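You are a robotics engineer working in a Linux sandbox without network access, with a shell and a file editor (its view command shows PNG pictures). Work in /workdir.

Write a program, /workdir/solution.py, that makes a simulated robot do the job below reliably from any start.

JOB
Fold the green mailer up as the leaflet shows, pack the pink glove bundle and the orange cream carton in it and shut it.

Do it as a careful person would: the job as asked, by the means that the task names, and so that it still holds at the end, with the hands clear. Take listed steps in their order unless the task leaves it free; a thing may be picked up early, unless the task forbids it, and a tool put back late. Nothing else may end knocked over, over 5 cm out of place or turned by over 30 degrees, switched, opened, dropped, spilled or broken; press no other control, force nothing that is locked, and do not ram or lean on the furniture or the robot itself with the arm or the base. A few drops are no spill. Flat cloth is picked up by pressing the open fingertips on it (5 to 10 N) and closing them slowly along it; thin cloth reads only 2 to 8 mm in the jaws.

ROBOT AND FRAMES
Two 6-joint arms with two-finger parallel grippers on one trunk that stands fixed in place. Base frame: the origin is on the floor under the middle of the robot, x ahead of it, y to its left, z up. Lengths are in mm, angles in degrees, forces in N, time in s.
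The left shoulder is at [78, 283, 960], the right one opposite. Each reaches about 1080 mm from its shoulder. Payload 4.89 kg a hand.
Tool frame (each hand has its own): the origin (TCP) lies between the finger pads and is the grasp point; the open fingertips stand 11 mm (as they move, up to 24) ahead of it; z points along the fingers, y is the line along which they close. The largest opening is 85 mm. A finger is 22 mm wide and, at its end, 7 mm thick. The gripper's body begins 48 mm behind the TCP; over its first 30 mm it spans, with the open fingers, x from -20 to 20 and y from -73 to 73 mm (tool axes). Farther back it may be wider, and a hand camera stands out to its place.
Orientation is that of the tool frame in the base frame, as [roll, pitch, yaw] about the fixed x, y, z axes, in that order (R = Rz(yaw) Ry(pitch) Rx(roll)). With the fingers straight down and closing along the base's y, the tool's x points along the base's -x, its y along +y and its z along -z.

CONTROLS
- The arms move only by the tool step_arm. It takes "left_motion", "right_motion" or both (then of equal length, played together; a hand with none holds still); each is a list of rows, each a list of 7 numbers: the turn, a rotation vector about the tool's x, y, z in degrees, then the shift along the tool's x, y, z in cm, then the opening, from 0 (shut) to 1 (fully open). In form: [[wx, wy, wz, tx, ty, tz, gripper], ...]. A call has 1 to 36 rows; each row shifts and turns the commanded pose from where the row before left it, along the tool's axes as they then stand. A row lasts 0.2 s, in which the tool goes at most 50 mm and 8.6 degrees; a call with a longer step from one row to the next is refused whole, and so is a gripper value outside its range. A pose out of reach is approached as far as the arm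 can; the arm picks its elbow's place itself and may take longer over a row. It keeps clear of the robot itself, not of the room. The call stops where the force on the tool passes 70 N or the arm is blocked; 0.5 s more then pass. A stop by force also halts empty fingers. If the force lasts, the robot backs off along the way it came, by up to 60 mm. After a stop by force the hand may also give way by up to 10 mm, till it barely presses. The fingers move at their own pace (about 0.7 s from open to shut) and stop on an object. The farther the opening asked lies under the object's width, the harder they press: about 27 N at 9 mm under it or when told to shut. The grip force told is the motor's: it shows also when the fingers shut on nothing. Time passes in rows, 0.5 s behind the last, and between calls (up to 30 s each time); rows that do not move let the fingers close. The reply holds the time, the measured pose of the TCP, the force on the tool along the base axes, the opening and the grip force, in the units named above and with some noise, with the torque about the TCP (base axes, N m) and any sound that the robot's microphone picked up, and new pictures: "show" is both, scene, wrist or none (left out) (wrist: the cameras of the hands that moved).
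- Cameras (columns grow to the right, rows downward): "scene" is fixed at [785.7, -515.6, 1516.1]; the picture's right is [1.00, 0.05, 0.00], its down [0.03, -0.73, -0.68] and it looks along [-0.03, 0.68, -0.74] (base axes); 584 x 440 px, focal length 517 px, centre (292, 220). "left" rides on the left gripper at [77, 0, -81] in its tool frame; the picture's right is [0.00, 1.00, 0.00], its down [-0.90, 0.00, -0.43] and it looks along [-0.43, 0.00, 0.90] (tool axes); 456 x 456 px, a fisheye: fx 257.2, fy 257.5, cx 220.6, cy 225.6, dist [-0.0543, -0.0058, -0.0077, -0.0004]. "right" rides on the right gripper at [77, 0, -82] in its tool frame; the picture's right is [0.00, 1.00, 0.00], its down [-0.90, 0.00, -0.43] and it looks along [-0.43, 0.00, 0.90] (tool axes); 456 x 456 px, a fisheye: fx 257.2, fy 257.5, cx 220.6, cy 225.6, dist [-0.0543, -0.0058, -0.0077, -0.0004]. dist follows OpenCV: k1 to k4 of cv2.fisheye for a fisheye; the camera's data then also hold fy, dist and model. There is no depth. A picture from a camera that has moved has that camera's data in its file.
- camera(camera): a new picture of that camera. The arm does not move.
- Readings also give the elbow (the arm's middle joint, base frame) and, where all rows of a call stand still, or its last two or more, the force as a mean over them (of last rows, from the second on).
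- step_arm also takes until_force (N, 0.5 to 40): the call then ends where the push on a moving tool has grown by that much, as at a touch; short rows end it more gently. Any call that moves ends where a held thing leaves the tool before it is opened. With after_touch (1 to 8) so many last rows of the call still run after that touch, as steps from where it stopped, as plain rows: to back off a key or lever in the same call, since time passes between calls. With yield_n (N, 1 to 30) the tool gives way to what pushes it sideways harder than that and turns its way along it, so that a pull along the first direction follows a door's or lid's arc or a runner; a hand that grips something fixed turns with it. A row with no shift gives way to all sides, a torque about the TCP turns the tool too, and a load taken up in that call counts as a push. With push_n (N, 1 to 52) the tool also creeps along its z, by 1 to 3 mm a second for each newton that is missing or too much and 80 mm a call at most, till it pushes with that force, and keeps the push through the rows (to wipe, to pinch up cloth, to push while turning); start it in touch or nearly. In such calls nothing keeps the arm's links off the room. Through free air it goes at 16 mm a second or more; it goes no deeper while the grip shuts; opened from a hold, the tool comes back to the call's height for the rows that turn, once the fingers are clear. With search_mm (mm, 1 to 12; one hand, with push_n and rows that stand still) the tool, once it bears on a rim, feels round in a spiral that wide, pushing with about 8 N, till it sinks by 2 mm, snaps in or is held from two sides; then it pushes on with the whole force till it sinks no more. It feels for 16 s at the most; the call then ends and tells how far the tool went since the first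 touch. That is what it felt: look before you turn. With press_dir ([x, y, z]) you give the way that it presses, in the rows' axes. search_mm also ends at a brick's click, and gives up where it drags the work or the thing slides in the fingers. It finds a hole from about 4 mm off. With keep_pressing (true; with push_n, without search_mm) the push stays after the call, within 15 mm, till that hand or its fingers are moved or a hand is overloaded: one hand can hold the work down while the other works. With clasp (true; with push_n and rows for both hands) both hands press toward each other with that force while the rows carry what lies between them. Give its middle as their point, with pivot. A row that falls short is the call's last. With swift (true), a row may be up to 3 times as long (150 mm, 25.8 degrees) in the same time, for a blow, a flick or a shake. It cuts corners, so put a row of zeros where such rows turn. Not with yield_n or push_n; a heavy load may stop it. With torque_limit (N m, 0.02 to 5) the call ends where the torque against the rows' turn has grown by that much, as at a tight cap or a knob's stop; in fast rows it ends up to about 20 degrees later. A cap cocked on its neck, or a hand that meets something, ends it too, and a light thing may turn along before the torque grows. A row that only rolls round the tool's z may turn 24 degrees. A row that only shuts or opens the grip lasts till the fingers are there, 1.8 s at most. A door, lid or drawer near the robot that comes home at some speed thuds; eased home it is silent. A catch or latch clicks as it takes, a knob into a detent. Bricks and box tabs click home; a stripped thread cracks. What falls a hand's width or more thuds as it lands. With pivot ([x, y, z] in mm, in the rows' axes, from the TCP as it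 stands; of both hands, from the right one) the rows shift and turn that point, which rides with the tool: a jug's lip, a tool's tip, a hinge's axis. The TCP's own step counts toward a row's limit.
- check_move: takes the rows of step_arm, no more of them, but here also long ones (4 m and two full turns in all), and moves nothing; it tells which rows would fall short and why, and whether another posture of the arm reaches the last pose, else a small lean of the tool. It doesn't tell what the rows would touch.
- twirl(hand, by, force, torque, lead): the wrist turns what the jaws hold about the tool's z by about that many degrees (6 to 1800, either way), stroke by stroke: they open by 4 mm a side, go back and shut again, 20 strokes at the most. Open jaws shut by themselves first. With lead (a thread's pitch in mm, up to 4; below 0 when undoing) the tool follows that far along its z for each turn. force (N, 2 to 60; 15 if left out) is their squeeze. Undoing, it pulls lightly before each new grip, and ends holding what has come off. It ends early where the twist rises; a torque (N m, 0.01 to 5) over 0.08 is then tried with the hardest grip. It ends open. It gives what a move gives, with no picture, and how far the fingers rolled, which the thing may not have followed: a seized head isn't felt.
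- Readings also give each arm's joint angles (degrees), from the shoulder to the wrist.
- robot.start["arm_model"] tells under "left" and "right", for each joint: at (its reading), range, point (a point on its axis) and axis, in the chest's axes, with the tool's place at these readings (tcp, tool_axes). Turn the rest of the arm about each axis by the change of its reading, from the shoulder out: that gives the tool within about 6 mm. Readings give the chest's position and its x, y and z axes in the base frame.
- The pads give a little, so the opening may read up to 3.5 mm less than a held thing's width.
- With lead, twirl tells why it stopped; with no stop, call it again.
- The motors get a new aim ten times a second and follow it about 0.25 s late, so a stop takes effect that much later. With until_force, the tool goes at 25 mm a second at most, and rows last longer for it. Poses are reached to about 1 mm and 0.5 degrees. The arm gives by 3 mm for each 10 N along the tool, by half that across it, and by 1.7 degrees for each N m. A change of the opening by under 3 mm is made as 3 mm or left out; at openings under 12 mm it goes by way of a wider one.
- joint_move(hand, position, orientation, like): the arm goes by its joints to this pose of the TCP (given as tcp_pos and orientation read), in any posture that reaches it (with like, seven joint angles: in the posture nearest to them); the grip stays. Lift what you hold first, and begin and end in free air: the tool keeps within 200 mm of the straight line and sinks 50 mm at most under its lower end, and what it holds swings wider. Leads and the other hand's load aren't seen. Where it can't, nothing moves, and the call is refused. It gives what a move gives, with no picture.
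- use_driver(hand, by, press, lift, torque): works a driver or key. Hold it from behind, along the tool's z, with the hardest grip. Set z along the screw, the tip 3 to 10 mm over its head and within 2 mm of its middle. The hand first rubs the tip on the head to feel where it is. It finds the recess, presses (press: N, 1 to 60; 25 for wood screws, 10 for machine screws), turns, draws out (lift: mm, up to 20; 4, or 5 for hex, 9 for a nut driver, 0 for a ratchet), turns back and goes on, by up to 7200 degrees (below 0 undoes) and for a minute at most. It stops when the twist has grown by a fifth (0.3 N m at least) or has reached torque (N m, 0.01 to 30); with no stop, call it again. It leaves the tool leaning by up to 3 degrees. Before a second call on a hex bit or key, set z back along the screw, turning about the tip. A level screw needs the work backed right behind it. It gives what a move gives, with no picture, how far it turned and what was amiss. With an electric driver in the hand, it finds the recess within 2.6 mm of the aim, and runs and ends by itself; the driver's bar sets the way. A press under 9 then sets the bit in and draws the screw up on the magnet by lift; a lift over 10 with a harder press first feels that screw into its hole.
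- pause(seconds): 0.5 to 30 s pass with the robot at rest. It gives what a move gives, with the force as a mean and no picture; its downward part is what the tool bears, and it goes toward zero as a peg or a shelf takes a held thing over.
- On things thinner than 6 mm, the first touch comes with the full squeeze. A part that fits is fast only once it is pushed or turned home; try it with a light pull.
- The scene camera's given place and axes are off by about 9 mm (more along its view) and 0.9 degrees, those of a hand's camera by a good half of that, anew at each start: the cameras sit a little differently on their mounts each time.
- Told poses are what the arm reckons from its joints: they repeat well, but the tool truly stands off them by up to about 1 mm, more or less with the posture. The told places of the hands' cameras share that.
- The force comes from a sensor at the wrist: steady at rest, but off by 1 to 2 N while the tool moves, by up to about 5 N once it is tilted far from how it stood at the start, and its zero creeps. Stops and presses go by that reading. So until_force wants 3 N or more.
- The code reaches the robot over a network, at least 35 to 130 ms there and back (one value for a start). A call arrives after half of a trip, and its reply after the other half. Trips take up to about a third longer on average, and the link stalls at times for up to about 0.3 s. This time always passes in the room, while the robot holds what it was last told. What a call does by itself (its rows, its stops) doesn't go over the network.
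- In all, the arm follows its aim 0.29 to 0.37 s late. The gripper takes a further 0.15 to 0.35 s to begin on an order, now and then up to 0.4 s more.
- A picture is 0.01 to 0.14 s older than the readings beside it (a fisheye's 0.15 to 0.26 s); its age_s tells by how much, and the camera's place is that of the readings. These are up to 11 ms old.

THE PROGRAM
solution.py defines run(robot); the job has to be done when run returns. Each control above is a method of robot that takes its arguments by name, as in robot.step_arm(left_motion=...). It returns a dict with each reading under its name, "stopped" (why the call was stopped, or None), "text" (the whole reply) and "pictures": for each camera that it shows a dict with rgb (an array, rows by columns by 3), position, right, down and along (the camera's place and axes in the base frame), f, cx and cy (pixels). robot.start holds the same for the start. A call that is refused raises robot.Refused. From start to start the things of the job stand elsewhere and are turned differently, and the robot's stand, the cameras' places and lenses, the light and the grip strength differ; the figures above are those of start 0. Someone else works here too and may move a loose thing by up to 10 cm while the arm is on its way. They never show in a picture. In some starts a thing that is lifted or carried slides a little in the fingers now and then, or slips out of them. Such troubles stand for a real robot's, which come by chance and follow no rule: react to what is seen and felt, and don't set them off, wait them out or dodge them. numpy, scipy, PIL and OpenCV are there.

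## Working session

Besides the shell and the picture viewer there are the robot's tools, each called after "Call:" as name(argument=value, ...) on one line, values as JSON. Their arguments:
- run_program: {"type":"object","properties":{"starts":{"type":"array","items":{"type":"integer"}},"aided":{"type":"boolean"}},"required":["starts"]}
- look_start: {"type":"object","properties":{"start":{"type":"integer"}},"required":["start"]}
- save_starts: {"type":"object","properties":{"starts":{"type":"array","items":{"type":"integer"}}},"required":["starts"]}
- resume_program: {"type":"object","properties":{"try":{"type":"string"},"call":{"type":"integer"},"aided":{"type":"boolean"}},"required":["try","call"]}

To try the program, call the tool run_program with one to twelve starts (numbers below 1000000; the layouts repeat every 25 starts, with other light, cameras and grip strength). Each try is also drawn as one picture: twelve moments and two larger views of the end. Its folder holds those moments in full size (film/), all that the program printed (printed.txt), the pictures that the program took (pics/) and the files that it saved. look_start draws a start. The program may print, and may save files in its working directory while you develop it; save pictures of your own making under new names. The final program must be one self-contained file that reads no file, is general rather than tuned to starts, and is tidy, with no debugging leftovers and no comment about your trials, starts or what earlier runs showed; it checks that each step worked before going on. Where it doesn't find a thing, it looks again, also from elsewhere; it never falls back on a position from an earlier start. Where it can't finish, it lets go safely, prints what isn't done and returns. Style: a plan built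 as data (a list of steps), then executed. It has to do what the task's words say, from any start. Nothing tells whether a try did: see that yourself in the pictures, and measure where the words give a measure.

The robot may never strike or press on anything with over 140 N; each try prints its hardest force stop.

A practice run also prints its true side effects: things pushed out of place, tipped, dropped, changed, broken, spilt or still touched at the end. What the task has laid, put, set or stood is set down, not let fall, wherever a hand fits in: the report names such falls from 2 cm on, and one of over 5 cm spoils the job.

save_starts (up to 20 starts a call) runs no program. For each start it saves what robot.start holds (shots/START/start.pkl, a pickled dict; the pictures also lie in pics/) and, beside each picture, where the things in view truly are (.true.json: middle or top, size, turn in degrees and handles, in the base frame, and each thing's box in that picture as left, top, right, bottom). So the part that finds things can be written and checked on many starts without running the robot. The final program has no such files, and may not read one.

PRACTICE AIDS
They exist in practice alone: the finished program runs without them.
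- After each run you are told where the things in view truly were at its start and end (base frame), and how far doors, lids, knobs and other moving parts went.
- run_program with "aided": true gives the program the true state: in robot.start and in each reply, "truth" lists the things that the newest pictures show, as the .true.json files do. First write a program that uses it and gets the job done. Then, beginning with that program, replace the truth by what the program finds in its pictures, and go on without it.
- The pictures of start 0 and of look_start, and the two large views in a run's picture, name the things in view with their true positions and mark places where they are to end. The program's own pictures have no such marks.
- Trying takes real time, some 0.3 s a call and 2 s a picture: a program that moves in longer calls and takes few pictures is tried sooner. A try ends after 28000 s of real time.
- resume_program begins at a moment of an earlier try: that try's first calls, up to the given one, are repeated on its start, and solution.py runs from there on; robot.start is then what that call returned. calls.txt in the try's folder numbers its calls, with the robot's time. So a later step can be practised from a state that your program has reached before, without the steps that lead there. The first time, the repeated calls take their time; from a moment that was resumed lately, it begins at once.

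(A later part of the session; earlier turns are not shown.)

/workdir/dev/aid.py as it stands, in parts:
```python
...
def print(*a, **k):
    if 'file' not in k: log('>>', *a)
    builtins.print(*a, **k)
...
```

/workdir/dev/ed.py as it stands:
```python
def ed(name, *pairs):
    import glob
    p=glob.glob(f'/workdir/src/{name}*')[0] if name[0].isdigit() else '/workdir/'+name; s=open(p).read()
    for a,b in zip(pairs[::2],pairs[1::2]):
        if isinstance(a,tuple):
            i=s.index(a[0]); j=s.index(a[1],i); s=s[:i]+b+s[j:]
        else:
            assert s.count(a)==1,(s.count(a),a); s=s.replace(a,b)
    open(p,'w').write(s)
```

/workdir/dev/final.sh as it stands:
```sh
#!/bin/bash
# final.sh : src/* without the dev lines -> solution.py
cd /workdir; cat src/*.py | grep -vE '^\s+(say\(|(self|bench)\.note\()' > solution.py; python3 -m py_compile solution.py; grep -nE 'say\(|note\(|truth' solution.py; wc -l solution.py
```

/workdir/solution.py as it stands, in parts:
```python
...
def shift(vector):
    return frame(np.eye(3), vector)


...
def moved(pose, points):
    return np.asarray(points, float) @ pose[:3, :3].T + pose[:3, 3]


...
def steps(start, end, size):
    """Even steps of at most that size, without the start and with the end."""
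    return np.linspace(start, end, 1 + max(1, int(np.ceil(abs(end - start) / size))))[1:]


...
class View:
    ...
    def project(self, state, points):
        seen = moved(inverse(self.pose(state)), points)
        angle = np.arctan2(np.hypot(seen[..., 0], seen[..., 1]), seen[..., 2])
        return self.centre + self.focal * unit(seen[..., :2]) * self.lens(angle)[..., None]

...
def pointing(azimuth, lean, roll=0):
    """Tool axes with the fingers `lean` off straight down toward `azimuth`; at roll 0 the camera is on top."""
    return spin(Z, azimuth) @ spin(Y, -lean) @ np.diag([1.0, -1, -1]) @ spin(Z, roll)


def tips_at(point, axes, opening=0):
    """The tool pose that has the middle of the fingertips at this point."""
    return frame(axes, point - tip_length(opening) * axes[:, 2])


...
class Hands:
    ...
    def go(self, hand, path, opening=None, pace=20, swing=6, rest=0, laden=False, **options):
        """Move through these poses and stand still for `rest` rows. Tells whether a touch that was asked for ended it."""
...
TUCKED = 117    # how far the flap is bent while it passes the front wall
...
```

View /workdir/tmp/leaflet8.png

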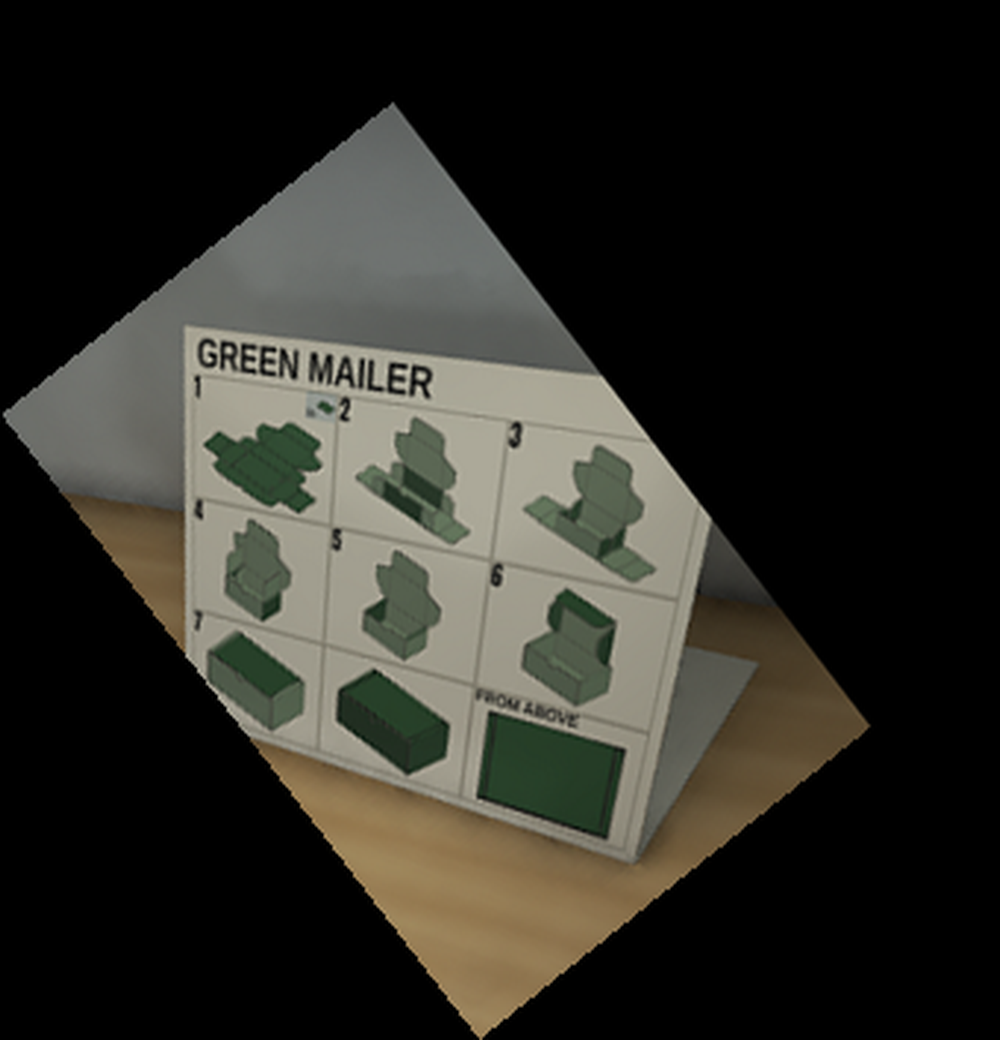

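```bash
cd /workdir; PYTHONPATH=dev python3 - <<'E'
from ed import ed
ed('30', '''            pixels, ahead, out = self.project(state, moved(pose, [marks, marks + np.cross(Z, outward), marks + outward]))
''', '''            points = moved(pose, [marks, marks + np.cross(Z, outward), marks + outward])
            pixels, ahead, out = self.project(state, points)
''', ' diff_step=None,', '')
ed('40', '''Tells whether a touch that was asked for ended it."""''', '''Tells whether `until_force` ended it."""''')
ed('60', '''        detour = shift(away * max(0, min(300, 7 * angle - distance)) / 2 * bench.edge[:3, 1])    # it turns only while it travels
''', '''        extra = np.clip(7 * angle - distance, 0, 300)   # the blank turns only while it travels
        detour = shift(away * extra / 2 * bench.edge[:3, 1])
''', '''"right front ear": -9})    # the sides bend the ears back''', '''"right front ear": -9})   # the sides bend the ears''',
'''    hands.go(hand, [tips_at(moved(bench.mailer, (34, s * 85, 30)), pointing(bench.state["yaw"], 43, 180))], pace=8, rest=1)
''', '''    leaning = pointing(bench.state["yaw"], 43, 180)
    hands.go(hand, [tips_at(moved(bench.mailer, (34, s * 85, 30)), leaning)], pace=8, rest=1)
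''',
'''    bench.state.update({outer: 90, top: 90, inner: 90, "front wall": 87, f"{hand} front ear": 90, f"{hand} back ear": 90})
''', '''    bench.state.update(dict.fromkeys((outer, top, inner, f"{hand} front ear", f"{hand} back ear"), 90))
    bench.state["front wall"] = 87
''',
'''        path[:0] = [*map(cradling, *np.linspace((start, flap), (bent, TUCKED), 12).T), *map(cradling, steps(bent, 68, 3))]
''', '''        tucking = map(cradling, *np.linspace((start, flap), (bent, TUCKED), 12).T)
        path = [*tucking, *map(cradling, steps(bent, 68, 3)), *path]
''')
E
dev/final.sh; awk 'length>120{print FILENAME": "FNR": "length}' solution.py; python3 - <<'E'
import ast,re,collections
src=open('/workdir/solution.py').read(); t=ast.parse(src)
words=collections.Counter(re.findall(r'[A-Za-z_]\w*',src))
for n in ast.walk(t):
    if isinstance(n,(ast.FunctionDef,ast.ClassDef)) and words[n.name]<2: print('unused def',n.name)
    if isinstance(n,ast.alias) and words[n.asname or n.name]<2: print('unused import',n.name)
    if isinstance(n,ast.Name) and isinstance(n.ctx,ast.Store) and words[n.id]<2: print('unused',n.id)
    if isinstance(n,ast.FunctionDef):
        st={x.id for x in ast.walk(n) if isinstance(x,ast.Name) and isinstance(x.ctx,ast.Store)}|{a.arg for a in n.args.args}
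        ld={x.id for x in ast.walk(n) if isinstance(x,ast.Name) and isinstance(x.ctx,ast.Load)}
        if st-ld-{'_','self'}: print(n.name,st-ld-{'_','self'})
E
grep -nE '#.*\b(start [0-9]|trial|run [0-9]|tried|showed)' solution.py; grep -nE 'open\(|print\(|pickle|import ' solution.py; grep -n -B3 -A1 '^# -----' solution.py | head -70
```

```text
1503 solution.py
unused def run
6:import re
7:from contextlib import suppress
8:from itertools import dropwhile, islice, product
10:import cv2
11:import numpy as np
12:from scipy.optimize import least_squares
13:from scipy.spatial.transform import Rotation
1498:                print(f"Could not {words}: {trouble}")
1501:            print("Not done:", "; ".join(step[0] for step in PLAN[number:]))
1503:    print("The mailer is folded, packed and shut.")
21-    """A step did not come out as it should."""
22-
23-
24:# ---------------------------------------------------------------- geometry
25-
--
99-    return np.linspace(start, end, 1 + max(1, int(np.ceil(abs(end - start) / size))))[1:]
100-
101-
102:# ---------------------------------------------------------------- the mailer's shape
103-
--
177-    return frames
178-
179-
180:# ---------------------------------------------------------------- seeing
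181-
--
457-CARTON = Good("orange cream carton", (110, 40, 19), "orange")
458-
459-
460:# ---------------------------------------------------------------- moving
461-
--
648-        self.go(hand, path, opening, **options)
649-
650-
651:# ---------------------------------------------------------------- the workplace
652-
--
884-            self.watch(hand)
885-
886-
887:# ---------------------------------------------------------------- folding
888-
--
1219-        raise Failed("the lid does not stay shut")
1220-
1221-
1222:# ---------------------------------------------------------------- packing
1223-
--
1425-    raise Failed(f"the {good.name} does not lie in the box")
1426-
1427-
1428:# ---------------------------------------------------------------- the plan
1429-
```

```bash
cd /workdir; cp -r src bak/src_ctx8c; cp solution.py bak/solution_final1.py; md5sum solution.py
```

```text
c06d73a952768e8b3d6732f07ff511f6  solution.py
```

Call:
run_program(starts=[1000,2026,3052,4078,5004,6030,7056,8082,9008,10034,11060,12086])

```text
start 1000: the program ran to its end; ended at 855 s after 444 calls; force stops 0; side effects: none; picture: runs/044_start1000/film.png
truly, at the start (base frame, mm): green mailer middle [689.0, 137.0, 731.0], turned -83.0 degrees; pink glove bundle middle [911.0, -111.0, 743.0], turned -42.0 degrees; green mailer inside top [693.0, 137.0, 733.0], turned -83.0 degrees; orange cream carton middle [1005.0, -7.0, 743.0], turned -42.0 degrees; green mailer left front ear middle [590.0, 235.0, 731.0], turned to -0.0 degrees (shut 90.0, open 0.0); green mailer right inner wall middle [712.0, -51.0, 731.0], turned to 0.0 degrees (shut 90.0, open 0.0); green mailer left outer wall middle [674.0, 256.0, 731.0], turned to -0.0 degrees (shut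 90.0, open 0.0); green mailer left wall top middle [670.0, 291.0, 731.0], turned to 0.0 degrees (shut 90.0, open 0.0); green mailer right wall top middle [708.0, -17.0, 731.0], turned to 0.0 degrees (shut 90.0, open 0.0); green mailer left inner wall middle [666.0, 325.0, 731.0], turned to 0.0 degrees (shut 90.0, open 0.0); green mailer front wall middle [602.0, 126.0, 731.0], turned to 0.0 degrees (shut 90.0, open 0.0); green mailer right front ear middle [616.0, 17.0, 731.0], turned to -0.0 degrees (shut 90.0, open 0.0); green mailer right outer wall middle [703.0, 18.0, 731.0], turned to -0.0 degrees (shut 90.0, open 0.0); green mailer left back ear middle [762.0, 256.0, 731.0], turned to 0.0 degrees (shut 90.0, open 0.0); green mailer back wall middle [776.0, 148.0, 731.0], turned to -0.0 degrees (shut 90.0, open 0.0); green mailer right back ear middle [788.0, 38.0, 731.0], turned to 0.0 degrees (shut 90.0, open 0.0)
truly, at the end (base frame, mm): green mailer left wall top middle [652.0, 252.0, 794.0], turned to 93.6 degrees (shut 90.0, open 0.0); green mailer right wall top middle [652.0, 82.0, 794.0], turned to 93.9 degrees (shut 90.0, open 0.0); green mailer left outer wall middle [652.0, 256.0, 763.0], turned to 89.6 degrees (shut 90.0, open 0.0); green mailer right outer wall middle [652.0, 79.0, 763.0], turned to 89.6 degrees (shut 90.0, open 0.0); green mailer left lid wing middle [653.0, 244.0, 769.0], turned to 89.6 degrees (shut 90.0, open 0.0); green mailer right lid wing middle [653.0, 92.0, 769.0], turned to 95.1 degrees (shut 90.0, open 0.0); green mailer left inner wall middle [652.0, 249.0, 763.0], turned to 85.7 degrees (shut 90.0, open 0.0); green mailer right inner wall middle [652.0, 86.0, 763.0], turned to 85.4 degrees (shut 90.0, open 0.0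); green mailer lid middle [652.0, 167.0, 792.0], turned to 91.3 degrees (shut 90.0, open 0.0); green mailer front wall middle [595.0, 167.0, 763.0], turned to 89.3 degrees (shut 90.0, open 0.0); green mailer back wall middle [708.0, 167.0, 763.0], turned to 91.0 degrees (shut 90.0, open 0.0); small blue tray middle [958.0, -59.0, 734.0], turned -42.0 degrees; mailer leaflet middle [1017.0, 499.0, 863.0], turned -43.0 degrees
truly, parts that move: green mailer left front ear turns from 90 (shut) to 0 (open) degrees: -0 at the start, -17.7 to 155.3 on the way, 89.5 at the end; green mailer right inner wall turns from 90 (shut) to 0 (open) degrees: 0 at the start, 0 to 106.1 on the way, 85.4 at the end; green mailer left outer wall turns from 90 (shut) to 0 (open) degrees: -0 at the start, -0 to 90.5 on the way, 89.6 at the end; green mailer left wall top turns from 90 (shut) to 0 (open) degrees: 0 at the start, 0 to 96.3 on the way, 93.6 at the end; green mailer right wall top turns from 90 (shut) to 0 (open) degrees: 0 at the start, 0 to 99.1 on the way, 93.9 at the end; green mailer left inner wall turns from 90 (shut) to 0 (open) degrees: 0 at the start, 0 to 109.6 on the way, 85.7 at the end; green mailer front wall turns from 90 (shut) to 0 (open) degrees: 0 at the start, 0 to 142.7 on the way, 89.3 at the end; green mailer right front ear turns from 90 (shut) to 0 (open) degrees: -0 at the start, -17.7 to 159.4 on the way, 89.5 at the end
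The mailer is folded, packed and shut.

start 2026: the program ran to its end; ended at 918 s after 466 calls; force stops 0; side effects: none; picture: runs/044_start2026/film.png
truly, at the start (base frame, mm): green mailer middle [736.0, 206.0, 731.0], turned -53.0 degrees; pink glove bundle middle [964.0, -30.0, 743.0], turned -39.0 degrees; green mailer inside top [739.0, 209.0, 733.0], turned -53.0 degrees; orange cream carton middle [1052.0, 79.0, 743.0], turned -39.0 degrees; green mailer left inner wall middle [623.0, 358.0, 731.0], turned to 0.0 degrees (shut 90.0, open 0.0); green mailer left wall top middle [643.0, 330.0, 731.0], turned to 0.0 degrees (shut 90.0, open 0.0); green mailer left front ear middle [601.0, 243.0, 731.0], turned to -0.0 degrees (shut 90.0, open 0.0); green mailer left outer wall middle [664.0, 302.0, 731.0], turned to -0.0 degrees (shut 90.0, open 0.0); green mailer right front ear middle [732.0, 66.0, 731.0], turned to -0.0 degrees (shut 90.0, open 0.0); green mailer left back ear middle [740.0, 346.0, 731.0], turned to 0.0 degrees (shut 90.0, open 0.0); green mailer front wall middle [666.0, 154.0, 731.0], turned to 0.0 degrees (shut 90.0, open 0.0)
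truly, at the end (base frame, mm): green mailer right wall top middle [706.0, 131.0, 794.0], turned to 93.1 degrees (shut 90.0, open 0.0); green mailer left wall top middle [712.0, 301.0, 794.0], turned to 92.2 degrees (shut 90.0, open 0.0); green mailer right outer wall middle [706.0, 127.0, 763.0], turned to 89.6 degrees (shut 90.0, open 0.0); green mailer left outer wall middle [712.0, 304.0, 763.0], turned to 89.6 degrees (shut 90.0, open 0.0); green mailer right lid wing middle [707.0, 140.0, 769.0], turned to 92.8 degrees (shut 90.0, open 0.0); green mailer left lid wing middle [713.0, 293.0, 769.0], turned to 89.6 degrees (shut 90.0, open 0.0); green mailer right inner wall middle [706.0, 135.0, 763.0], turned to 86.3 degrees (shut 90.0, open 0.0); green mailer left inner wall middle [712.0, 297.0, 763.0], turned to 87.1 degrees (shut 90.0, open 0.0); green mailer lid middle [709.0, 216.0, 792.0], turned to 91.2 degrees (shut 90.0, open 0.0); green mailer front wall middle [652.0, 218.0, 763.0], turned to 89.3 degrees (shut 90.0, open 0.0); green mailer back wall middle [765.0, 214.0, 763.0], turned to 91.1 degrees (shut 90.0, open 0.0); small blue tray middle [972.0, 6.0, 734.0], turned -39.0 degrees; mailer leaflet middle [1103.0, 555.0, 863.0], turned -48.0 degrees
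truly, parts that move: green mailer left inner wall turns from 90 (shut) to 0 (open) degrees: 0 at the start, 0 to 109.8 on the way, 87.1 at the end; green mailer left wall top turns from 90 (shut) to 0 (open) degrees: 0 at the start, 0 to 95.7 on the way, 92.2 at the end; green mailer left front ear turns from 90 (shut) to 0 (open) degrees: -0 at the start, -16.6 to 153.6 on the way, 89.5 at the end; green mailer left outer wall turns from 90 (shut) to 0 (open) degrees: -0 at the start, -0 to 90.4 on the way, 89.6 at the end; green mailer right front ear turns from 90 (shut) to 0 (open) degrees: -0 at the start, -16.6 to 160.6 on the way, 89.5 at the end; green mailer left back ear turns from 90 (shut) to 0 (open) degrees: 0 at the start, -2.2 to 153 on the way, 89.5 at the end; green mailer front wall turns from 90 (shut) to 0 (open) degrees: 0 at the start, 0 to 142.3 on the way, 89.3 at the end; green mailer back wall turns from 90 (shut) to 0 (open) degrees: -0 at the start, -0 to 136.1 on the way, 91.1 at the end
The mailer is folded, packed and shut.

start 3052: the program ran to its end; ended at 860 s after 443 calls; force stops 0; side effects: none; picture: runs/044_start3052/film.png
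truly, at the start (base frame, mm): green mailer middle [679.0, 85.0, 731.0], turned -62.0 degrees; pink glove bundle middle [915.0, -111.0, 743.0], turned -45.0 degrees; green mailer inside top [683.0, 87.0, 733.0], turned -62.0 degrees; orange cream carton middle [1014.0, -12.0, 743.0], turned -45.0 degrees; green mailer left wall top middle [606.0, 221.0, 731.0], turned to 0.0 degrees (shut 90.0, open 0.0); green mailer left outer wall middle [622.0, 191.0, 731.0], turned to -0.0 degrees (shut 90.0, open 0.0); green mailer left inner wall middle [589.0, 252.0, 731.0], turned to 0.0 degrees (shut 90.0, open 0.0); green mailer left back ear middle [703.0, 223.0, 731.0], turned to 0.0 degrees (shut 90.0, open 0.0); green mailer right inner wall middle [769.0, -81.0, 731.0], turned to 0.0 degrees (shut 90.0, open 0.0); green mailer right front ear middle [655.0, -53.0, 731.0], turned to -0.0 degrees (shut 90.0, open 0.0); green mailer right wall top middle [753.0, -51.0, 731.0], turned to 0.0 degrees (shut 90.0, open 0.0); green mailer left front ear middle [551.0, 141.0, 731.0], turned to -0.0 degrees (shut 90.0, open 0.0); green mailer left lid wing middle [785.0, 256.0, 731.0], turned to 0.0 degrees (shut 90.0, open 0.0); green mailer back wall middle [757.0, 127.0, 731.0], turned to -0.0 degrees (shut 90.0, open 0.0); green mailer right outer wall middle [736.0, -21.0, 731.0], turned to -0.0 degrees (shut 90.0, open 0.0); green mailer front wall middle [602.0, 43.0, 731.0], turned to -0.0 degrees (shut 90.0, open 0.0)
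truly, at the end (base frame, mm): green mailer left wall top middle [659.0, 251.0, 794.0], turned to 93.4 degrees (shut 90.0, open 0.0); green mailer right wall top middle [653.0, 81.0, 794.0], turned to 92.0 degrees (shut 90.0, open 0.0); green mailer left outer wall middle [660.0, 255.0, 763.0], turned to 89.6 degrees (shut 90.0, open 0.0); green mailer right outer wall middle [653.0, 78.0, 763.0], turned to 89.6 degrees (shut 90.0, open 0.0); green mailer left lid wing middle [660.0, 242.0, 769.0], turned to 91.7 degrees (shut 90.0, open 0.0); green mailer right lid wing middle [654.0, 91.0, 769.0], turned to 94.3 degrees (shut 90.0, open 0.0); green mailer left inner wall middle [659.0, 247.0, 763.0], turned to 85.9 degrees (shut 90.0, open 0.0); green mailer right inner wall middle [653.0, 85.0, 763.0], turned to 87.3 degrees (shut 90.0, open 0.0); green mailer lid middle [656.0, 166.0, 792.0], turned to 91.2 degrees (shut 90.0, open 0.0); green mailer front wall middle [599.0, 168.0, 763.0], turned to 89.3 degrees (shut 90.0, open 0.0); green mailer back wall middle [712.0, 164.0, 763.0], turned to 91.1 degrees (shut 90.0, open 0.0); small blue tray middle [964.0, -61.0, 734.0], turned -45.0 degrees
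truly, parts that move: green mailer left wall top turns from 90 (shut) to 0 (open) degrees: 0 at the start, 0 to 94.5 on the way, 93.4 at the end; green mailer left outer wall turns from 90 (shut) to 0 (open) degrees: -0 at the start, -0 to 90.7 on the way, 89.6 at the end; green mailer left inner wall turns from 90 (shut) to 0 (open) degrees: 0 at the start, 0 to 102.9 on the way, 85.9 at the end; green mailer left back ear turns from 90 (shut) to 0 (open) degrees: 0 at the start, -1.6 to 159.9 on the way, 89.5 at the end; green mailer right inner wall turns from 90 (shut) to 0 (open) degrees: 0 at the start, 0 to 108.9 on the way, 87.3 at the end; green mailer right front ear turns from 90 (shut) to 0 (open) degrees: -0 at the start, -21.9 to 160 on the way, 89.5 at the end; green mailer right wall top turns from 90 (shut) to 0 (open) degrees: 0 at the start, 0 to 99.1 on the way, 92 at the end; green mailer left front ear turns from 90 (shut) to 0 (open) degrees: -0 at the start, -21.9 to 158 on the way, 89.5 at the end
The mailer is folded, packed and shut.

start 4078: the program ran to its end; ended at 879 s after 448 calls; force stops 0; side effects: none; picture: runs/044_start4078/film.png
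truly, at the start (base frame, mm): green mailer middle [689.0, 46.0, 731.0], turned -22.0 degrees; pink glove bundle middle [941.0, -211.0, 743.0], turned -46.0 degrees; green mailer inside top [691.0, 50.0, 733.0], turned -22.0 degrees; orange cream carton middle [1042.0, -114.0, 743.0], turned -46.0 degrees; green mailer left back ear middle [619.0, 167.0, 731.0], turned to 0.0 degrees (shut 90.0, open 0.0); green mailer left lid wing middle [661.0, 245.0, 731.0], turned to 0.0 degrees (shut 90.0, open 0.0); green mailer back wall middle [722.0, 128.0, 731.0], turned to -0.0 degrees (shut 90.0, open 0.0); green mailer left outer wall middle [578.0, 91.0, 731.0], turned to -0.0 degrees (shut 90.0, open 0.0); green mailer lid middle [754.0, 208.0, 731.0], turned to -0.0 degrees (shut 90.0, open 0.0); green mailer left wall top middle [545.0, 104.0, 731.0], turned to 0.0 degrees (shut 90.0, open 0.0); green mailer left inner wall middle [514.0, 116.0, 731.0], turned to 0.0 degrees (shut 90.0, open 0.0); green mailer tuck flap middle [785.0, 284.0, 731.0], turned to -0.0 degrees (shut 90.0, open 0.0); green mailer left front ear middle [555.0, 7.0, 731.0], turned to -0.0 degrees (shut 90.0, open 0.0); green mailer right lid wing middle [847.0, 171.0, 731.0], turned to 0.0 degrees (shut 90.0, open 0.0); green mailer right back ear middle [823.0, 85.0, 731.0], turned to 0.0 degrees (shut 90.0, open 0.0); green mailer front wall middle [656.0, -35.0, 731.0], turned to 0.0 degrees (shut 90.0, open 0.0)
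truly, at the end (base frame, mm): green mailer right wall top middle [629.0, 58.0, 794.0], turned to 92.9 degrees (shut 90.0, open 0.0); green mailer left wall top middle [639.0, 228.0, 794.0], turned to 93.7 degrees (shut 90.0, open 0.0); green mailer right outer wall middle [628.0, 55.0, 763.0], turned to 89.6 degrees (shut 90.0, open 0.0); green mailer left outer wall middle [639.0, 232.0, 763.0], turned to 89.6 degrees (shut 90.0, open 0.0); green mailer right lid wing middle [630.0, 67.0, 769.0], turned to 92.0 degrees (shut 90.0, open 0.0); green mailer left lid wing middle [639.0, 220.0, 769.0], turned to 90.5 degrees (shut 90.0, open 0.0); green mailer right inner wall middle [629.0, 62.0, 763.0], turned to 86.5 degrees (shut 90.0, open 0.0); green mailer left inner wall middle [638.0, 224.0, 763.0], turned to 85.7 degrees (shut 90.0, open 0.0); green mailer lid middle [634.0, 143.0, 792.0], turned to 91.2 degrees (shut 90.0, open 0.0); green mailer front wall middle [577.0, 147.0, 763.0], turned to 89.3 degrees (shut 90.0, open 0.0); green mailer back wall middle [689.0, 140.0, 763.0], turned to 91.1 degrees (shut 90.0, open 0.0); small blue tray middle [992.0, -162.0, 734.0], turned -46.0 degrees
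truly, parts that move: green mailer left back ear turns from 90 (shut) to 0 (open) degrees: 0 at the start, -1.6 to 153.2 on the way, 89.5 at the end; green mailer left lid wing turns from 90 (shut) to 0 (open) degrees: 0 at the start, 0 to 151.9 on the way, 90.5 at the end; green mailer back wall turns from 90 (shut) to 0 (open) degrees: -0 at the start, -0 to 135.6 on the way, 91.1 at the end; green mailer left outer wall turns from 90 (shut) to 0 (open) degrees: -0 at the start, -0 to 90.5 on the way, 89.6 at the end; green mailer lid turns from 90 (shut) to 0 (open) degrees: -0 at the start, -44 to 91.2 on the way, 91.2 at the end; green mailer left wall top turns from 90 (shut) to 0 (open) degrees: 0 at the start, 0 to 96.3 on the way, 93.7 at the end; green mailer left inner wall turns from 90 (shut) to 0 (open) degrees: 0 at the start, 0 to 109.7 on the way, 85.7 at the end; green mailer tuck flap turns from 90 (shut) to 0 (open) degrees: -0 at the start, -0.1 to 116.4 on the way, 88.4 at the end
The mailer is folded, packed and shut.

start 5004: the program ran to its end; ended at 966 s after 519 calls; force stops 0; side effects: none; picture: runs/044_start5004/film.png
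truly, at the start (base frame, mm): green mailer middle [752.0, 133.0, 731.0], turned -41.0 degrees; pink glove bundle middle [985.0, -108.0, 743.0], turned -153.0 degrees; green mailer inside top [755.0, 136.0, 733.0], turned -41.0 degrees; orange cream carton middle [1049.0, -232.0, 743.0], turned -153.0 degrees; green mailer left wall top middle [635.0, 234.0, 731.0], turned to 0.0 degrees (shut 90.0, open 0.0); green mailer left inner wall middle [609.0, 256.0, 731.0], turned to 0.0 degrees (shut 90.0, open 0.0); green mailer left outer wall middle [661.0, 211.0, 731.0], turned to -0.0 degrees (shut 90.0, open 0.0); green mailer left front ear middle [612.0, 139.0, 731.0], turned to -0.0 degrees (shut 90.0, open 0.0); green mailer left back ear middle [725.0, 270.0, 731.0], turned to 0.0 degrees (shut 90.0, open 0.0); green mailer front wall middle [695.0, 66.0, 731.0], turned to 0.0 degrees (shut 90.0, open 0.0); green mailer back wall middle [809.0, 200.0, 731.0], turned to -0.0 degrees (shut 90.0, open 0.0); green mailer left lid wing middle [790.0, 331.0, 731.0], turned to 0.0 degrees (shut 90.0, open 0.0); green mailer lid middle [866.0, 265.0, 731.0], turned to -0.0 degrees (shut 90.0, open 0.0); green mailer right front ear middle [779.0, -5.0, 731.0], turned to -0.0 degrees (shut 90.0, open 0.0); green mailer right outer wall middle [843.0, 55.0, 731.0], turned to -0.0 degrees (shut 90.0, open 0.0); green mailer right back ear middle [892.0, 127.0, 731.0], turned to 0.0 degrees (shut 90.0, open 0.0)
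truly, at the end (base frame, mm): green mailer right wall top middle [652.0, 81.0, 794.0], turned to 92.2 degrees (shut 90.0, open 0.0); green mailer left wall top middle [657.0, 251.0, 794.0], turned to 92.1 degrees (shut 90.0, open 0.0); green mailer right outer wall middle [652.0, 77.0, 763.0], turned to 89.6 degrees (shut 90.0, open 0.0); green mailer left outer wall middle [657.0, 254.0, 763.0], turned to 89.6 degrees (shut 90.0, open 0.0); green mailer right lid wing middle [653.0, 90.0, 769.0], turned to 93.7 degrees (shut 90.0, open 0.0); green mailer left lid wing middle [658.0, 243.0, 769.0], turned to 89.5 degrees (shut 90.0, open 0.0); green mailer right inner wall middle [652.0, 85.0, 763.0], turned to 87.2 degrees (shut 90.0, open 0.0); green mailer left inner wall middle [657.0, 247.0, 763.0], turned to 87.2 degrees (shut 90.0, open 0.0); green mailer lid middle [655.0, 166.0, 792.0], turned to 91.2 degrees (shut 90.0, open 0.0); green mailer front wall middle [598.0, 167.0, 763.0], turned to 89.3 degrees (shut 90.0, open 0.0); green mailer back wall middle [710.0, 164.0, 763.0], turned to 91.1 degrees (shut 90.0, open 0.0); small blue tray middle [980.0, -179.0, 734.0], turned -148.0 degrees
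truly, parts that move: green mailer left wall top turns from 90 (shut) to 0 (open) degrees: 0 at the start, 0 to 98.4 on the way, 92.1 at the end; green mailer left inner wall turns from 90 (shut) to 0 (open) degrees: 0 at the start, 0 to 109.6 on the way, 87.2 at the end; green mailer left outer wall turns from 90 (shut) to 0 (open) degrees: -0 at the start, -0 to 90.4 on the way, 89.6 at the end; green mailer left front ear turns from 90 (shut) to 0 (open) degrees: -0 at the start, -23.5 to 155.7 on the way, 89.5 at the end; green mailer left back ear turns from 90 (shut) to 0 (open) degrees: 0 at the start, -1.7 to 152.1 on the way, 89.5 at the end; green mailer front wall turns from 90 (shut) to 0 (open) degrees: 0 at the start, 0 to 144.9 on the way, 89.3 at the end; green mailer back wall turns from 90 (shut) to 0 (open) degrees: -0 at the start, -0 to 135.7 on the way, 91.1 at the end; green mailer left lid wing turns from 90 (shut) to 0 (open) degrees: 0 at the start, 0 to 150.3 on the way, 89.5 at the end
Could not roll the left side over: the left wall is not doubled over between the fingers
The mailer is folded, packed and shut.

start 6030: the program ran to its end; ended at 940 s after 473 calls; force stops 0; side effects: none; picture: runs/044_start6030/film.png
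truly, at the start (base frame, mm): green mailer middle [700.0, 96.0, 731.0], turned -55.0 degrees; pink glove bundle middle [1071.0, -181.0, 743.0], turned 44.0 degrees; green mailer inside top [703.0, 99.0, 733.0], turned -55.0 degrees; orange cream carton middle [974.0, -80.0, 743.0], turned 44.0 degrees; green mailer left outer wall middle [631.0, 195.0, 731.0], turned to -0.0 degrees (shut 90.0, open 0.0); green mailer left wall top middle [611.0, 223.0, 731.0], turned to 0.0 degrees (shut 90.0, open 0.0); green mailer left inner wall middle [591.0, 252.0, 731.0], turned to 0.0 degrees (shut 90.0, open 0.0); green mailer left back ear middle [708.0, 236.0, 731.0], turned to 0.0 degrees (shut 90.0, open 0.0); green mailer left front ear middle [566.0, 137.0, 731.0], turned to -0.0 degrees (shut 90.0, open 0.0); green mailer back wall middle [772.0, 147.0, 731.0], turned to -0.0 degrees (shut 90.0, open 0.0); green mailer front wall middle [628.0, 46.0, 731.0], turned to 0.0 degrees (shut 90.0, open 0.0); green mailer left lid wing middle [786.0, 279.0, 731.0], turned to 0.0 degrees (shut 90.0, open 0.0); green mailer lid middle [843.0, 196.0, 731.0], turned to -0.0 degrees (shut 90.0, open 0.0); green mailer right front ear middle [691.0, -43.0, 731.0], turned to -0.0 degrees (shut 90.0, open 0.0); green mailer right outer wall middle [768.0, -2.0, 731.0], turned to -0.0 degrees (shut 90.0, open 0.0); green mailer right back ear middle [834.0, 56.0, 731.0], turned to 0.0 degrees (shut 90.0, open 0.0)
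truly, at the end (base frame, mm): green mailer right wall top middle [646.0, 75.0, 794.0], turned to 91.9 degrees (shut 90.0, open 0.0); green mailer left wall top middle [654.0, 246.0, 794.0], turned to 93.3 degrees (shut 90.0, open 0.0); green mailer left outer wall middle [654.0, 249.0, 763.0], turned to 89.6 degrees (shut 90.0, open 0.0); green mailer right outer wall middle [646.0, 72.0, 763.0], turned to 89.6 degrees (shut 90.0, open 0.0); green mailer left lid wing middle [654.0, 238.0, 769.0], turned to 89.1 degrees (shut 90.0, open 0.0); green mailer right lid wing middle [647.0, 84.0, 769.0], turned to 92.1 degrees (shut 90.0, open 0.0); green mailer right inner wall middle [646.0, 79.0, 763.0], turned to 87.5 degrees (shut 90.0, open 0.0); green mailer left inner wall middle [654.0, 242.0, 763.0], turned to 86.0 degrees (shut 90.0, open 0.0); green mailer lid middle [650.0, 161.0, 792.0], turned to 91.3 degrees (shut 90.0, open 0.0); green mailer front wall middle [593.0, 163.0, 763.0], turned to 89.3 degrees (shut 90.0, open 0.0); green mailer back wall middle [706.0, 158.0, 763.0], turned to 91.0 degrees (shut 90.0, open 0.0); small blue tray middle [987.0, -148.0, 734.0], turned 37.0 degrees
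truly, parts that move: green mailer left outer wall turns from 90 (shut) to 0 (open) degrees: -0 at the start, -0 to 90.4 on the way, 89.6 at the end; green mailer left wall top turns from 90 (shut) to 0 (open) degrees: 0 at the start, 0 to 97.8 on the way, 93.3 at the end; green mailer left inner wall turns from 90 (shut) to 0 (open) degrees: 0 at the start, 0 to 109.9 on the way, 86 at the end; green mailer left back ear turns from 90 (shut) to 0 (open) degrees: 0 at the start, -2.9 to 151.7 on the way, 89.5 at the end; green mailer left front ear turns from 90 (shut) to 0 (open) degrees: -0 at the start, -22.4 to 158.8 on the way, 89.5 at the end; green mailer back wall turns from 90 (shut) to 0 (open) degrees: -0 at the start, -0 to 136.3 on the way, 91 at the end; green mailer front wall turns from 90 (shut) to 0 (open) degrees: 0 at the start, 0 to 144.4 on the way, 89.3 at the end; green mailer left lid wing turns from 90 (shut) to 0 (open) degrees: 0 at the start, 0 to 149.6 on the way, 89.1 at the end
The mailer is folded, packed and shut.

start 7056: the program ran to its end; ended at 864 s after 438 calls; force stops 0; side effects: none; picture: runs/044_start7056/film.png
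truly, at the start (base frame, mm): green mailer middle [665.0, 158.0, 731.0], turned -61.0 degrees; pink glove bundle middle [915.0, -110.0, 743.0], turned -45.0 degrees; green mailer inside top [669.0, 160.0, 733.0], turned -61.0 degrees; orange cream carton middle [1014.0, -11.0, 743.0], turned -45.0 degrees; green mailer left wall top middle [591.0, 294.0, 731.0], turned to 0.0 degrees (shut 90.0, open 0.0); green mailer left outer wall middle [608.0, 264.0, 731.0], turned to -0.0 degrees (shut 90.0, open 0.0); green mailer left front ear middle [537.0, 213.0, 731.0], turned to -0.0 degrees (shut 90.0, open 0.0); green mailer left inner wall middle [575.0, 324.0, 731.0], turned to 0.0 degrees (shut 90.0, open 0.0); green mailer right front ear middle [642.0, 20.0, 731.0], turned to -0.0 degrees (shut 90.0, open 0.0); green mailer left back ear middle [689.0, 296.0, 731.0], turned to 0.0 degrees (shut 90.0, open 0.0); green mailer front wall middle [588.0, 116.0, 731.0], turned to 0.0 degrees (shut 90.0, open 0.0); green mailer right inner wall middle [756.0, -8.0, 731.0], turned to 0.0 degrees (shut 90.0, open 0.0); green mailer right wall top middle [739.0, 22.0, 731.0], turned to 0.0 degrees (shut 90.0, open 0.0); green mailer back wall middle [743.0, 201.0, 731.0], turned to -0.0 degrees (shut 90.0, open 0.0); green mailer right outer wall middle [723.0, 53.0, 731.0], turned to -0.0 degrees (shut 90.0, open 0.0); green mailer left lid wing middle [771.0, 330.0, 731.0], turned to 0.0 degrees (shut 90.0, open 0.0)
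truly, at the end (base frame, mm): green mailer right wall top middle [657.0, 70.0, 794.0], turned to 93.1 degrees (shut 90.0, open 0.0); green mailer left wall top middle [661.0, 241.0, 794.0], turned to 93.6 degrees (shut 90.0, open 0.0); green mailer right outer wall middle [657.0, 67.0, 763.0], turned to 89.6 degrees (shut 90.0, open 0.0); green mailer left outer wall middle [661.0, 244.0, 763.0], turned to 89.6 degrees (shut 90.0, open 0.0); green mailer right lid wing middle [658.0, 81.0, 769.0], turned to 95.5 degrees (shut 90.0, open 0.0); green mailer right inner wall middle [657.0, 74.0, 763.0], turned to 86.3 degrees (shut 90.0, open 0.0); green mailer left lid wing middle [662.0, 232.0, 769.0], turned to 91.2 degrees (shut 90.0, open 0.0); green mailer left inner wall middle [661.0, 237.0, 763.0], turned to 85.8 degrees (shut 90.0, open 0.0); green mailer lid middle [659.0, 155.0, 792.0], turned to 91.3 degrees (shut 90.0, open 0.0); green mailer front wall middle [602.0, 157.0, 763.0], turned to 89.3 degrees (shut 90.0, open 0.0); green mailer back wall middle [715.0, 154.0, 763.0], turned to 91.0 degrees (shut 90.0, open 0.0); small blue tray middle [965.0, -61.0, 734.0], turned -45.0 degrees; mailer leaflet middle [1009.0, 488.0, 863.0], turned -42.0 degrees
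truly, parts that move: green mailer left wall top turns from 90 (shut) to 0 (open) degrees: 0 at the start, 0 to 98.3 on the way, 93.6 at the end; green mailer left outer wall turns from 90 (shut) to 0 (open) degrees: -0 at the start, -0 to 90.5 on the way, 89.6 at the end; green mailer left front ear turns from 90 (shut) to 0 (open) degrees: -0 at the start, -21.2 to 155.8 on the way, 89.5 at the end; green mailer left inner wall turns from 90 (shut) to 0 (open) degrees: 0 at the start, 0 to 109.4 on the way, 85.8 at the end; green mailer right front ear turns from 90 (shut) to 0 (open) degrees: -0 at the start, -21.2 to 158.9 on the way, 89.5 at the end; green mailer left back ear turns from 90 (shut) to 0 (open) degrees: 0 at the start, -2 to 153.2 on the way, 89.5 at the end; green mailer front wall turns from 90 (shut) to 0 (open) degrees: 0 at the start, 0 to 144 on the way, 89.3 at the end; green mailer right inner wall turns from 90 (shut) to 0 (open) degrees: 0 at the start, 0 to 102.8 on the way, 86.3 at the end
The mailer is folded, packed and shut.

start 8082: the program ran to its end; ended at 833 s after 434 calls; force stops 0; side effects: none; picture: runs/044_start8082/film.png
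truly, at the start (base frame, mm): green mailer middle [709.0, 137.0, 731.0], turned -48.0 degrees; pink glove bundle middle [880.0, -146.0, 743.0], turned -45.0 degrees; green mailer inside top [712.0, 140.0, 733.0], turned -48.0 degrees; orange cream carton middle [979.0, -47.0, 743.0], turned -45.0 degrees; green mailer left inner wall middle [582.0, 277.0, 731.0], turned to 0.0 degrees (shut 90.0, open 0.0); green mailer left front ear middle [571.0, 160.0, 731.0], turned to -0.0 degrees (shut 90.0, open 0.0); green mailer left wall top middle [605.0, 252.0, 731.0], turned to 0.0 degrees (shut 90.0, open 0.0); green mailer left outer wall middle [628.0, 226.0, 731.0], turned to -0.0 degrees (shut 90.0, open 0.0); green mailer left back ear middle [699.0, 277.0, 731.0], turned to 0.0 degrees (shut 90.0, open 0.0); green mailer front wall middle [644.0, 78.0, 731.0], turned to 0.0 degrees (shut 90.0, open 0.0); dust cloth middle [730.0, -754.0, 851.0], its own corners [[733.0, -586.0, 851.0], [567.0, -757.0, 852.0], [724.0, -913.0, 851.0], [890.0, -742.0, 851.0]], 100% lying open; green mailer back wall middle [774.0, 197.0, 731.0], turned to -0.0 degrees (shut 90.0, open 0.0); green mailer left lid wing middle [771.0, 329.0, 731.0], turned to 0.0 degrees (shut 90.0, open 0.0); green mailer right front ear middle [719.0, -2.0, 731.0], turned to -0.0 degrees (shut 90.0, open 0.0)
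truly, at the end (base frame, mm): green mailer right wall top middle [641.0, 59.0, 794.0], turned to 92.6 degrees (shut 90.0, open 0.0); green mailer left wall top middle [637.0, 229.0, 794.0], turned to 93.5 degrees (shut 90.0, open 0.0); green mailer right outer wall middle [641.0, 56.0, 763.0], turned to 89.6 degrees (shut 90.0, open 0.0); green mailer left outer wall middle [637.0, 233.0, 763.0], turned to 89.6 degrees (shut 90.0, open 0.0); green mailer right lid wing middle [642.0, 68.0, 769.0], turned to 91.8 degrees (shut 90.0, open 0.0); green mailer left lid wing middle [638.0, 220.0, 769.0], turned to 91.8 degrees (shut 90.0, open 0.0); green mailer right inner wall middle [641.0, 63.0, 763.0], turned to 86.8 degrees (shut 90.0, open 0.0); green mailer left inner wall middle [637.0, 226.0, 763.0], turned to 85.8 degrees (shut 90.0, open 0.0); green mailer lid middle [639.0, 144.0, 792.0], turned to 91.3 degrees (shut 90.0, open 0.0); green mailer tuck flap middle [585.0, 143.0, 762.0], turned to 88.3 degrees (shut 90.0, open 0.0); green mailer front wall middle [582.0, 143.0, 763.0], turned to 89.3 degrees (shut 90.0, open 0.0); green mailer back wall middle [695.0, 146.0, 763.0], turned to 91.0 degrees (shut 90.0, open 0.0); small blue tray middle [929.0, -96.0, 734.0], turned -45.0 degrees
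truly, parts that move: green mailer left inner wall turns from 90 (shut) to 0 (open) degrees: 0 at the start, 0 to 110.1 on the way, 85.8 at the end; green mailer left front ear turns from 90 (shut) to 0 (open) degrees: -0 at the start, -18.4 to 153.4 on the way, 89.5 at the end; green mailer left wall top turns from 90 (shut) to 0 (open) degrees: 0 at the start, 0 to 96.2 on the way, 93.5 at the end; green mailer left outer wall turns from 90 (shut) to 0 (open) degrees: -0 at the start, -0 to 90.5 on the way, 89.6 at the end; green mailer left back ear turns from 90 (shut) to 0 (open) degrees: 0 at the start, -1.9 to 156 on the way, 89.5 at the end; green mailer front wall turns from 90 (shut) to 0 (open) degrees: 0 at the start, 0 to 142.9 on the way, 89.3 at the end; green mailer back wall turns from 90 (shut) to 0 (open) degrees: -0 at the start, -0 to 135.9 on the way, 91 at the end; green mailer left lid wing turns from 90 (shut) to 0 (open) degrees: 0 at the start, 0 to 154 on the way, 91.8 at the end
The mailer is folded, packed and shut.

start 9008: the program ran to its end; ended at 938 s after 480 calls; force stops 0; side effects: none; picture: runs/044_start9008/film.png
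truly, at the start (base frame, mm): green mailer middle [720.0, 89.0, 731.0], turned -79.0 degrees; pink glove bundle middle [922.0, -120.0, 743.0], turned -44.0 degrees; green mailer inside top [724.0, 90.0, 733.0], turned -79.0 degrees; orange cream carton middle [1020.0, -20.0, 743.0], turned -44.0 degrees; green mailer right front ear middle [657.0, -35.0, 731.0], turned to -0.0 degrees (shut 90.0, open 0.0); green mailer left inner wall middle [683.0, 275.0, 731.0], turned to 0.0 degrees (shut 90.0, open 0.0); green mailer left wall top middle [690.0, 241.0, 731.0], turned to 0.0 degrees (shut 90.0, open 0.0); green mailer left front ear middle [614.0, 180.0, 731.0], turned to -0.0 degrees (shut 90.0, open 0.0); green mailer left outer wall middle [697.0, 207.0, 731.0], turned to -0.0 degrees (shut 90.0, open 0.0); green mailer right inner wall middle [758.0, -96.0, 731.0], turned to 0.0 degrees (shut 90.0, open 0.0); green mailer right wall top middle [751.0, -62.0, 731.0], turned to 0.0 degrees (shut 90.0, open 0.0); green mailer right outer wall middle [744.0, -28.0, 731.0], turned to -0.0 degrees (shut 90.0, open 0.0); green mailer front wall middle [634.0, 72.0, 731.0], turned to 0.0 degrees (shut 90.0, open 0.0); green mailer left back ear middle [784.0, 214.0, 731.0], turned to 0.0 degrees (shut 90.0, open 0.0)
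truly, at the end (base frame, mm): green mailer right wall top middle [650.0, 80.0, 794.0], turned to 92.2 degrees (shut 90.0, open 0.0); green mailer left wall top middle [654.0, 250.0, 794.0], turned to 93.5 degrees (shut 90.0, open 0.0); green mailer right outer wall middle [650.0, 77.0, 763.0], turned to 89.6 degrees (shut 90.0, open 0.0); green mailer left outer wall middle [655.0, 254.0, 763.0], turned to 89.6 degrees (shut 90.0, open 0.0); green mailer left lid wing middle [655.0, 241.0, 769.0], turned to 92.3 degrees (shut 90.0, open 0.0); green mailer right lid wing middle [652.0, 90.0, 769.0], turned to 93.6 degrees (shut 90.0, open 0.0); green mailer right inner wall middle [650.0, 84.0, 763.0], turned to 87.2 degrees (shut 90.0, open 0.0); green mailer left inner wall middle [654.0, 247.0, 763.0], turned to 85.9 degrees (shut 90.0, open 0.0); green mailer lid middle [653.0, 165.0, 792.0], turned to 91.3 degrees (shut 90.0, open 0.0); green mailer front wall middle [596.0, 166.0, 763.0], turned to 89.3 degrees (shut 90.0, open 0.0); green mailer back wall middle [708.0, 164.0, 763.0], turned to 91.0 degrees (shut 90.0, open 0.0); small blue tray middle [971.0, -70.0, 734.0], turned -44.0 degrees; mailer leaflet middle [1070.0, 443.0, 863.0], turned -39.0 degrees
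truly, parts that move: green mailer right front ear turns from 90 (shut) to 0 (open) degrees: -0 at the start, -23.5 to 159.9 on the way, 89.5 at the end; green mailer left inner wall turns from 90 (shut) to 0 (open) degrees: 0 at the start, 0 to 103.6 on the way, 85.9 at the end; green mailer left wall top turns from 90 (shut) to 0 (open) degrees: 0 at the start, 0 to 96.3 on the way, 93.5 at the end; green mailer left front ear turns from 90 (shut) to 0 (open) degrees: -0 at the start, -23.5 to 157.5 on the way, 89.5 at the end; green mailer left outer wall turns from 90 (shut) to 0 (open) degrees: -0 at the start, -0 to 90.4 on the way, 89.6 at the end; green mailer right inner wall turns from 90 (shut) to 0 (open) degrees: 0 at the start, 0 to 109.6 on the way, 87.2 at the end; green mailer right wall top turns from 90 (shut) to 0 (open) degrees: 0 at the start, 0 to 99.1 on the way, 92.2 at the end; green mailer right outer wall turns from 90 (shut) to 0 (open) degrees: -0 at the start, -0 to 90.5 on the way, 89.6 at the end
The mailer is folded, packed and shut.

start 10034: the program ran to its end; ended at 843 s after 444 calls; force stops 0; side effects: none; picture: runs/044_start10034/film.png
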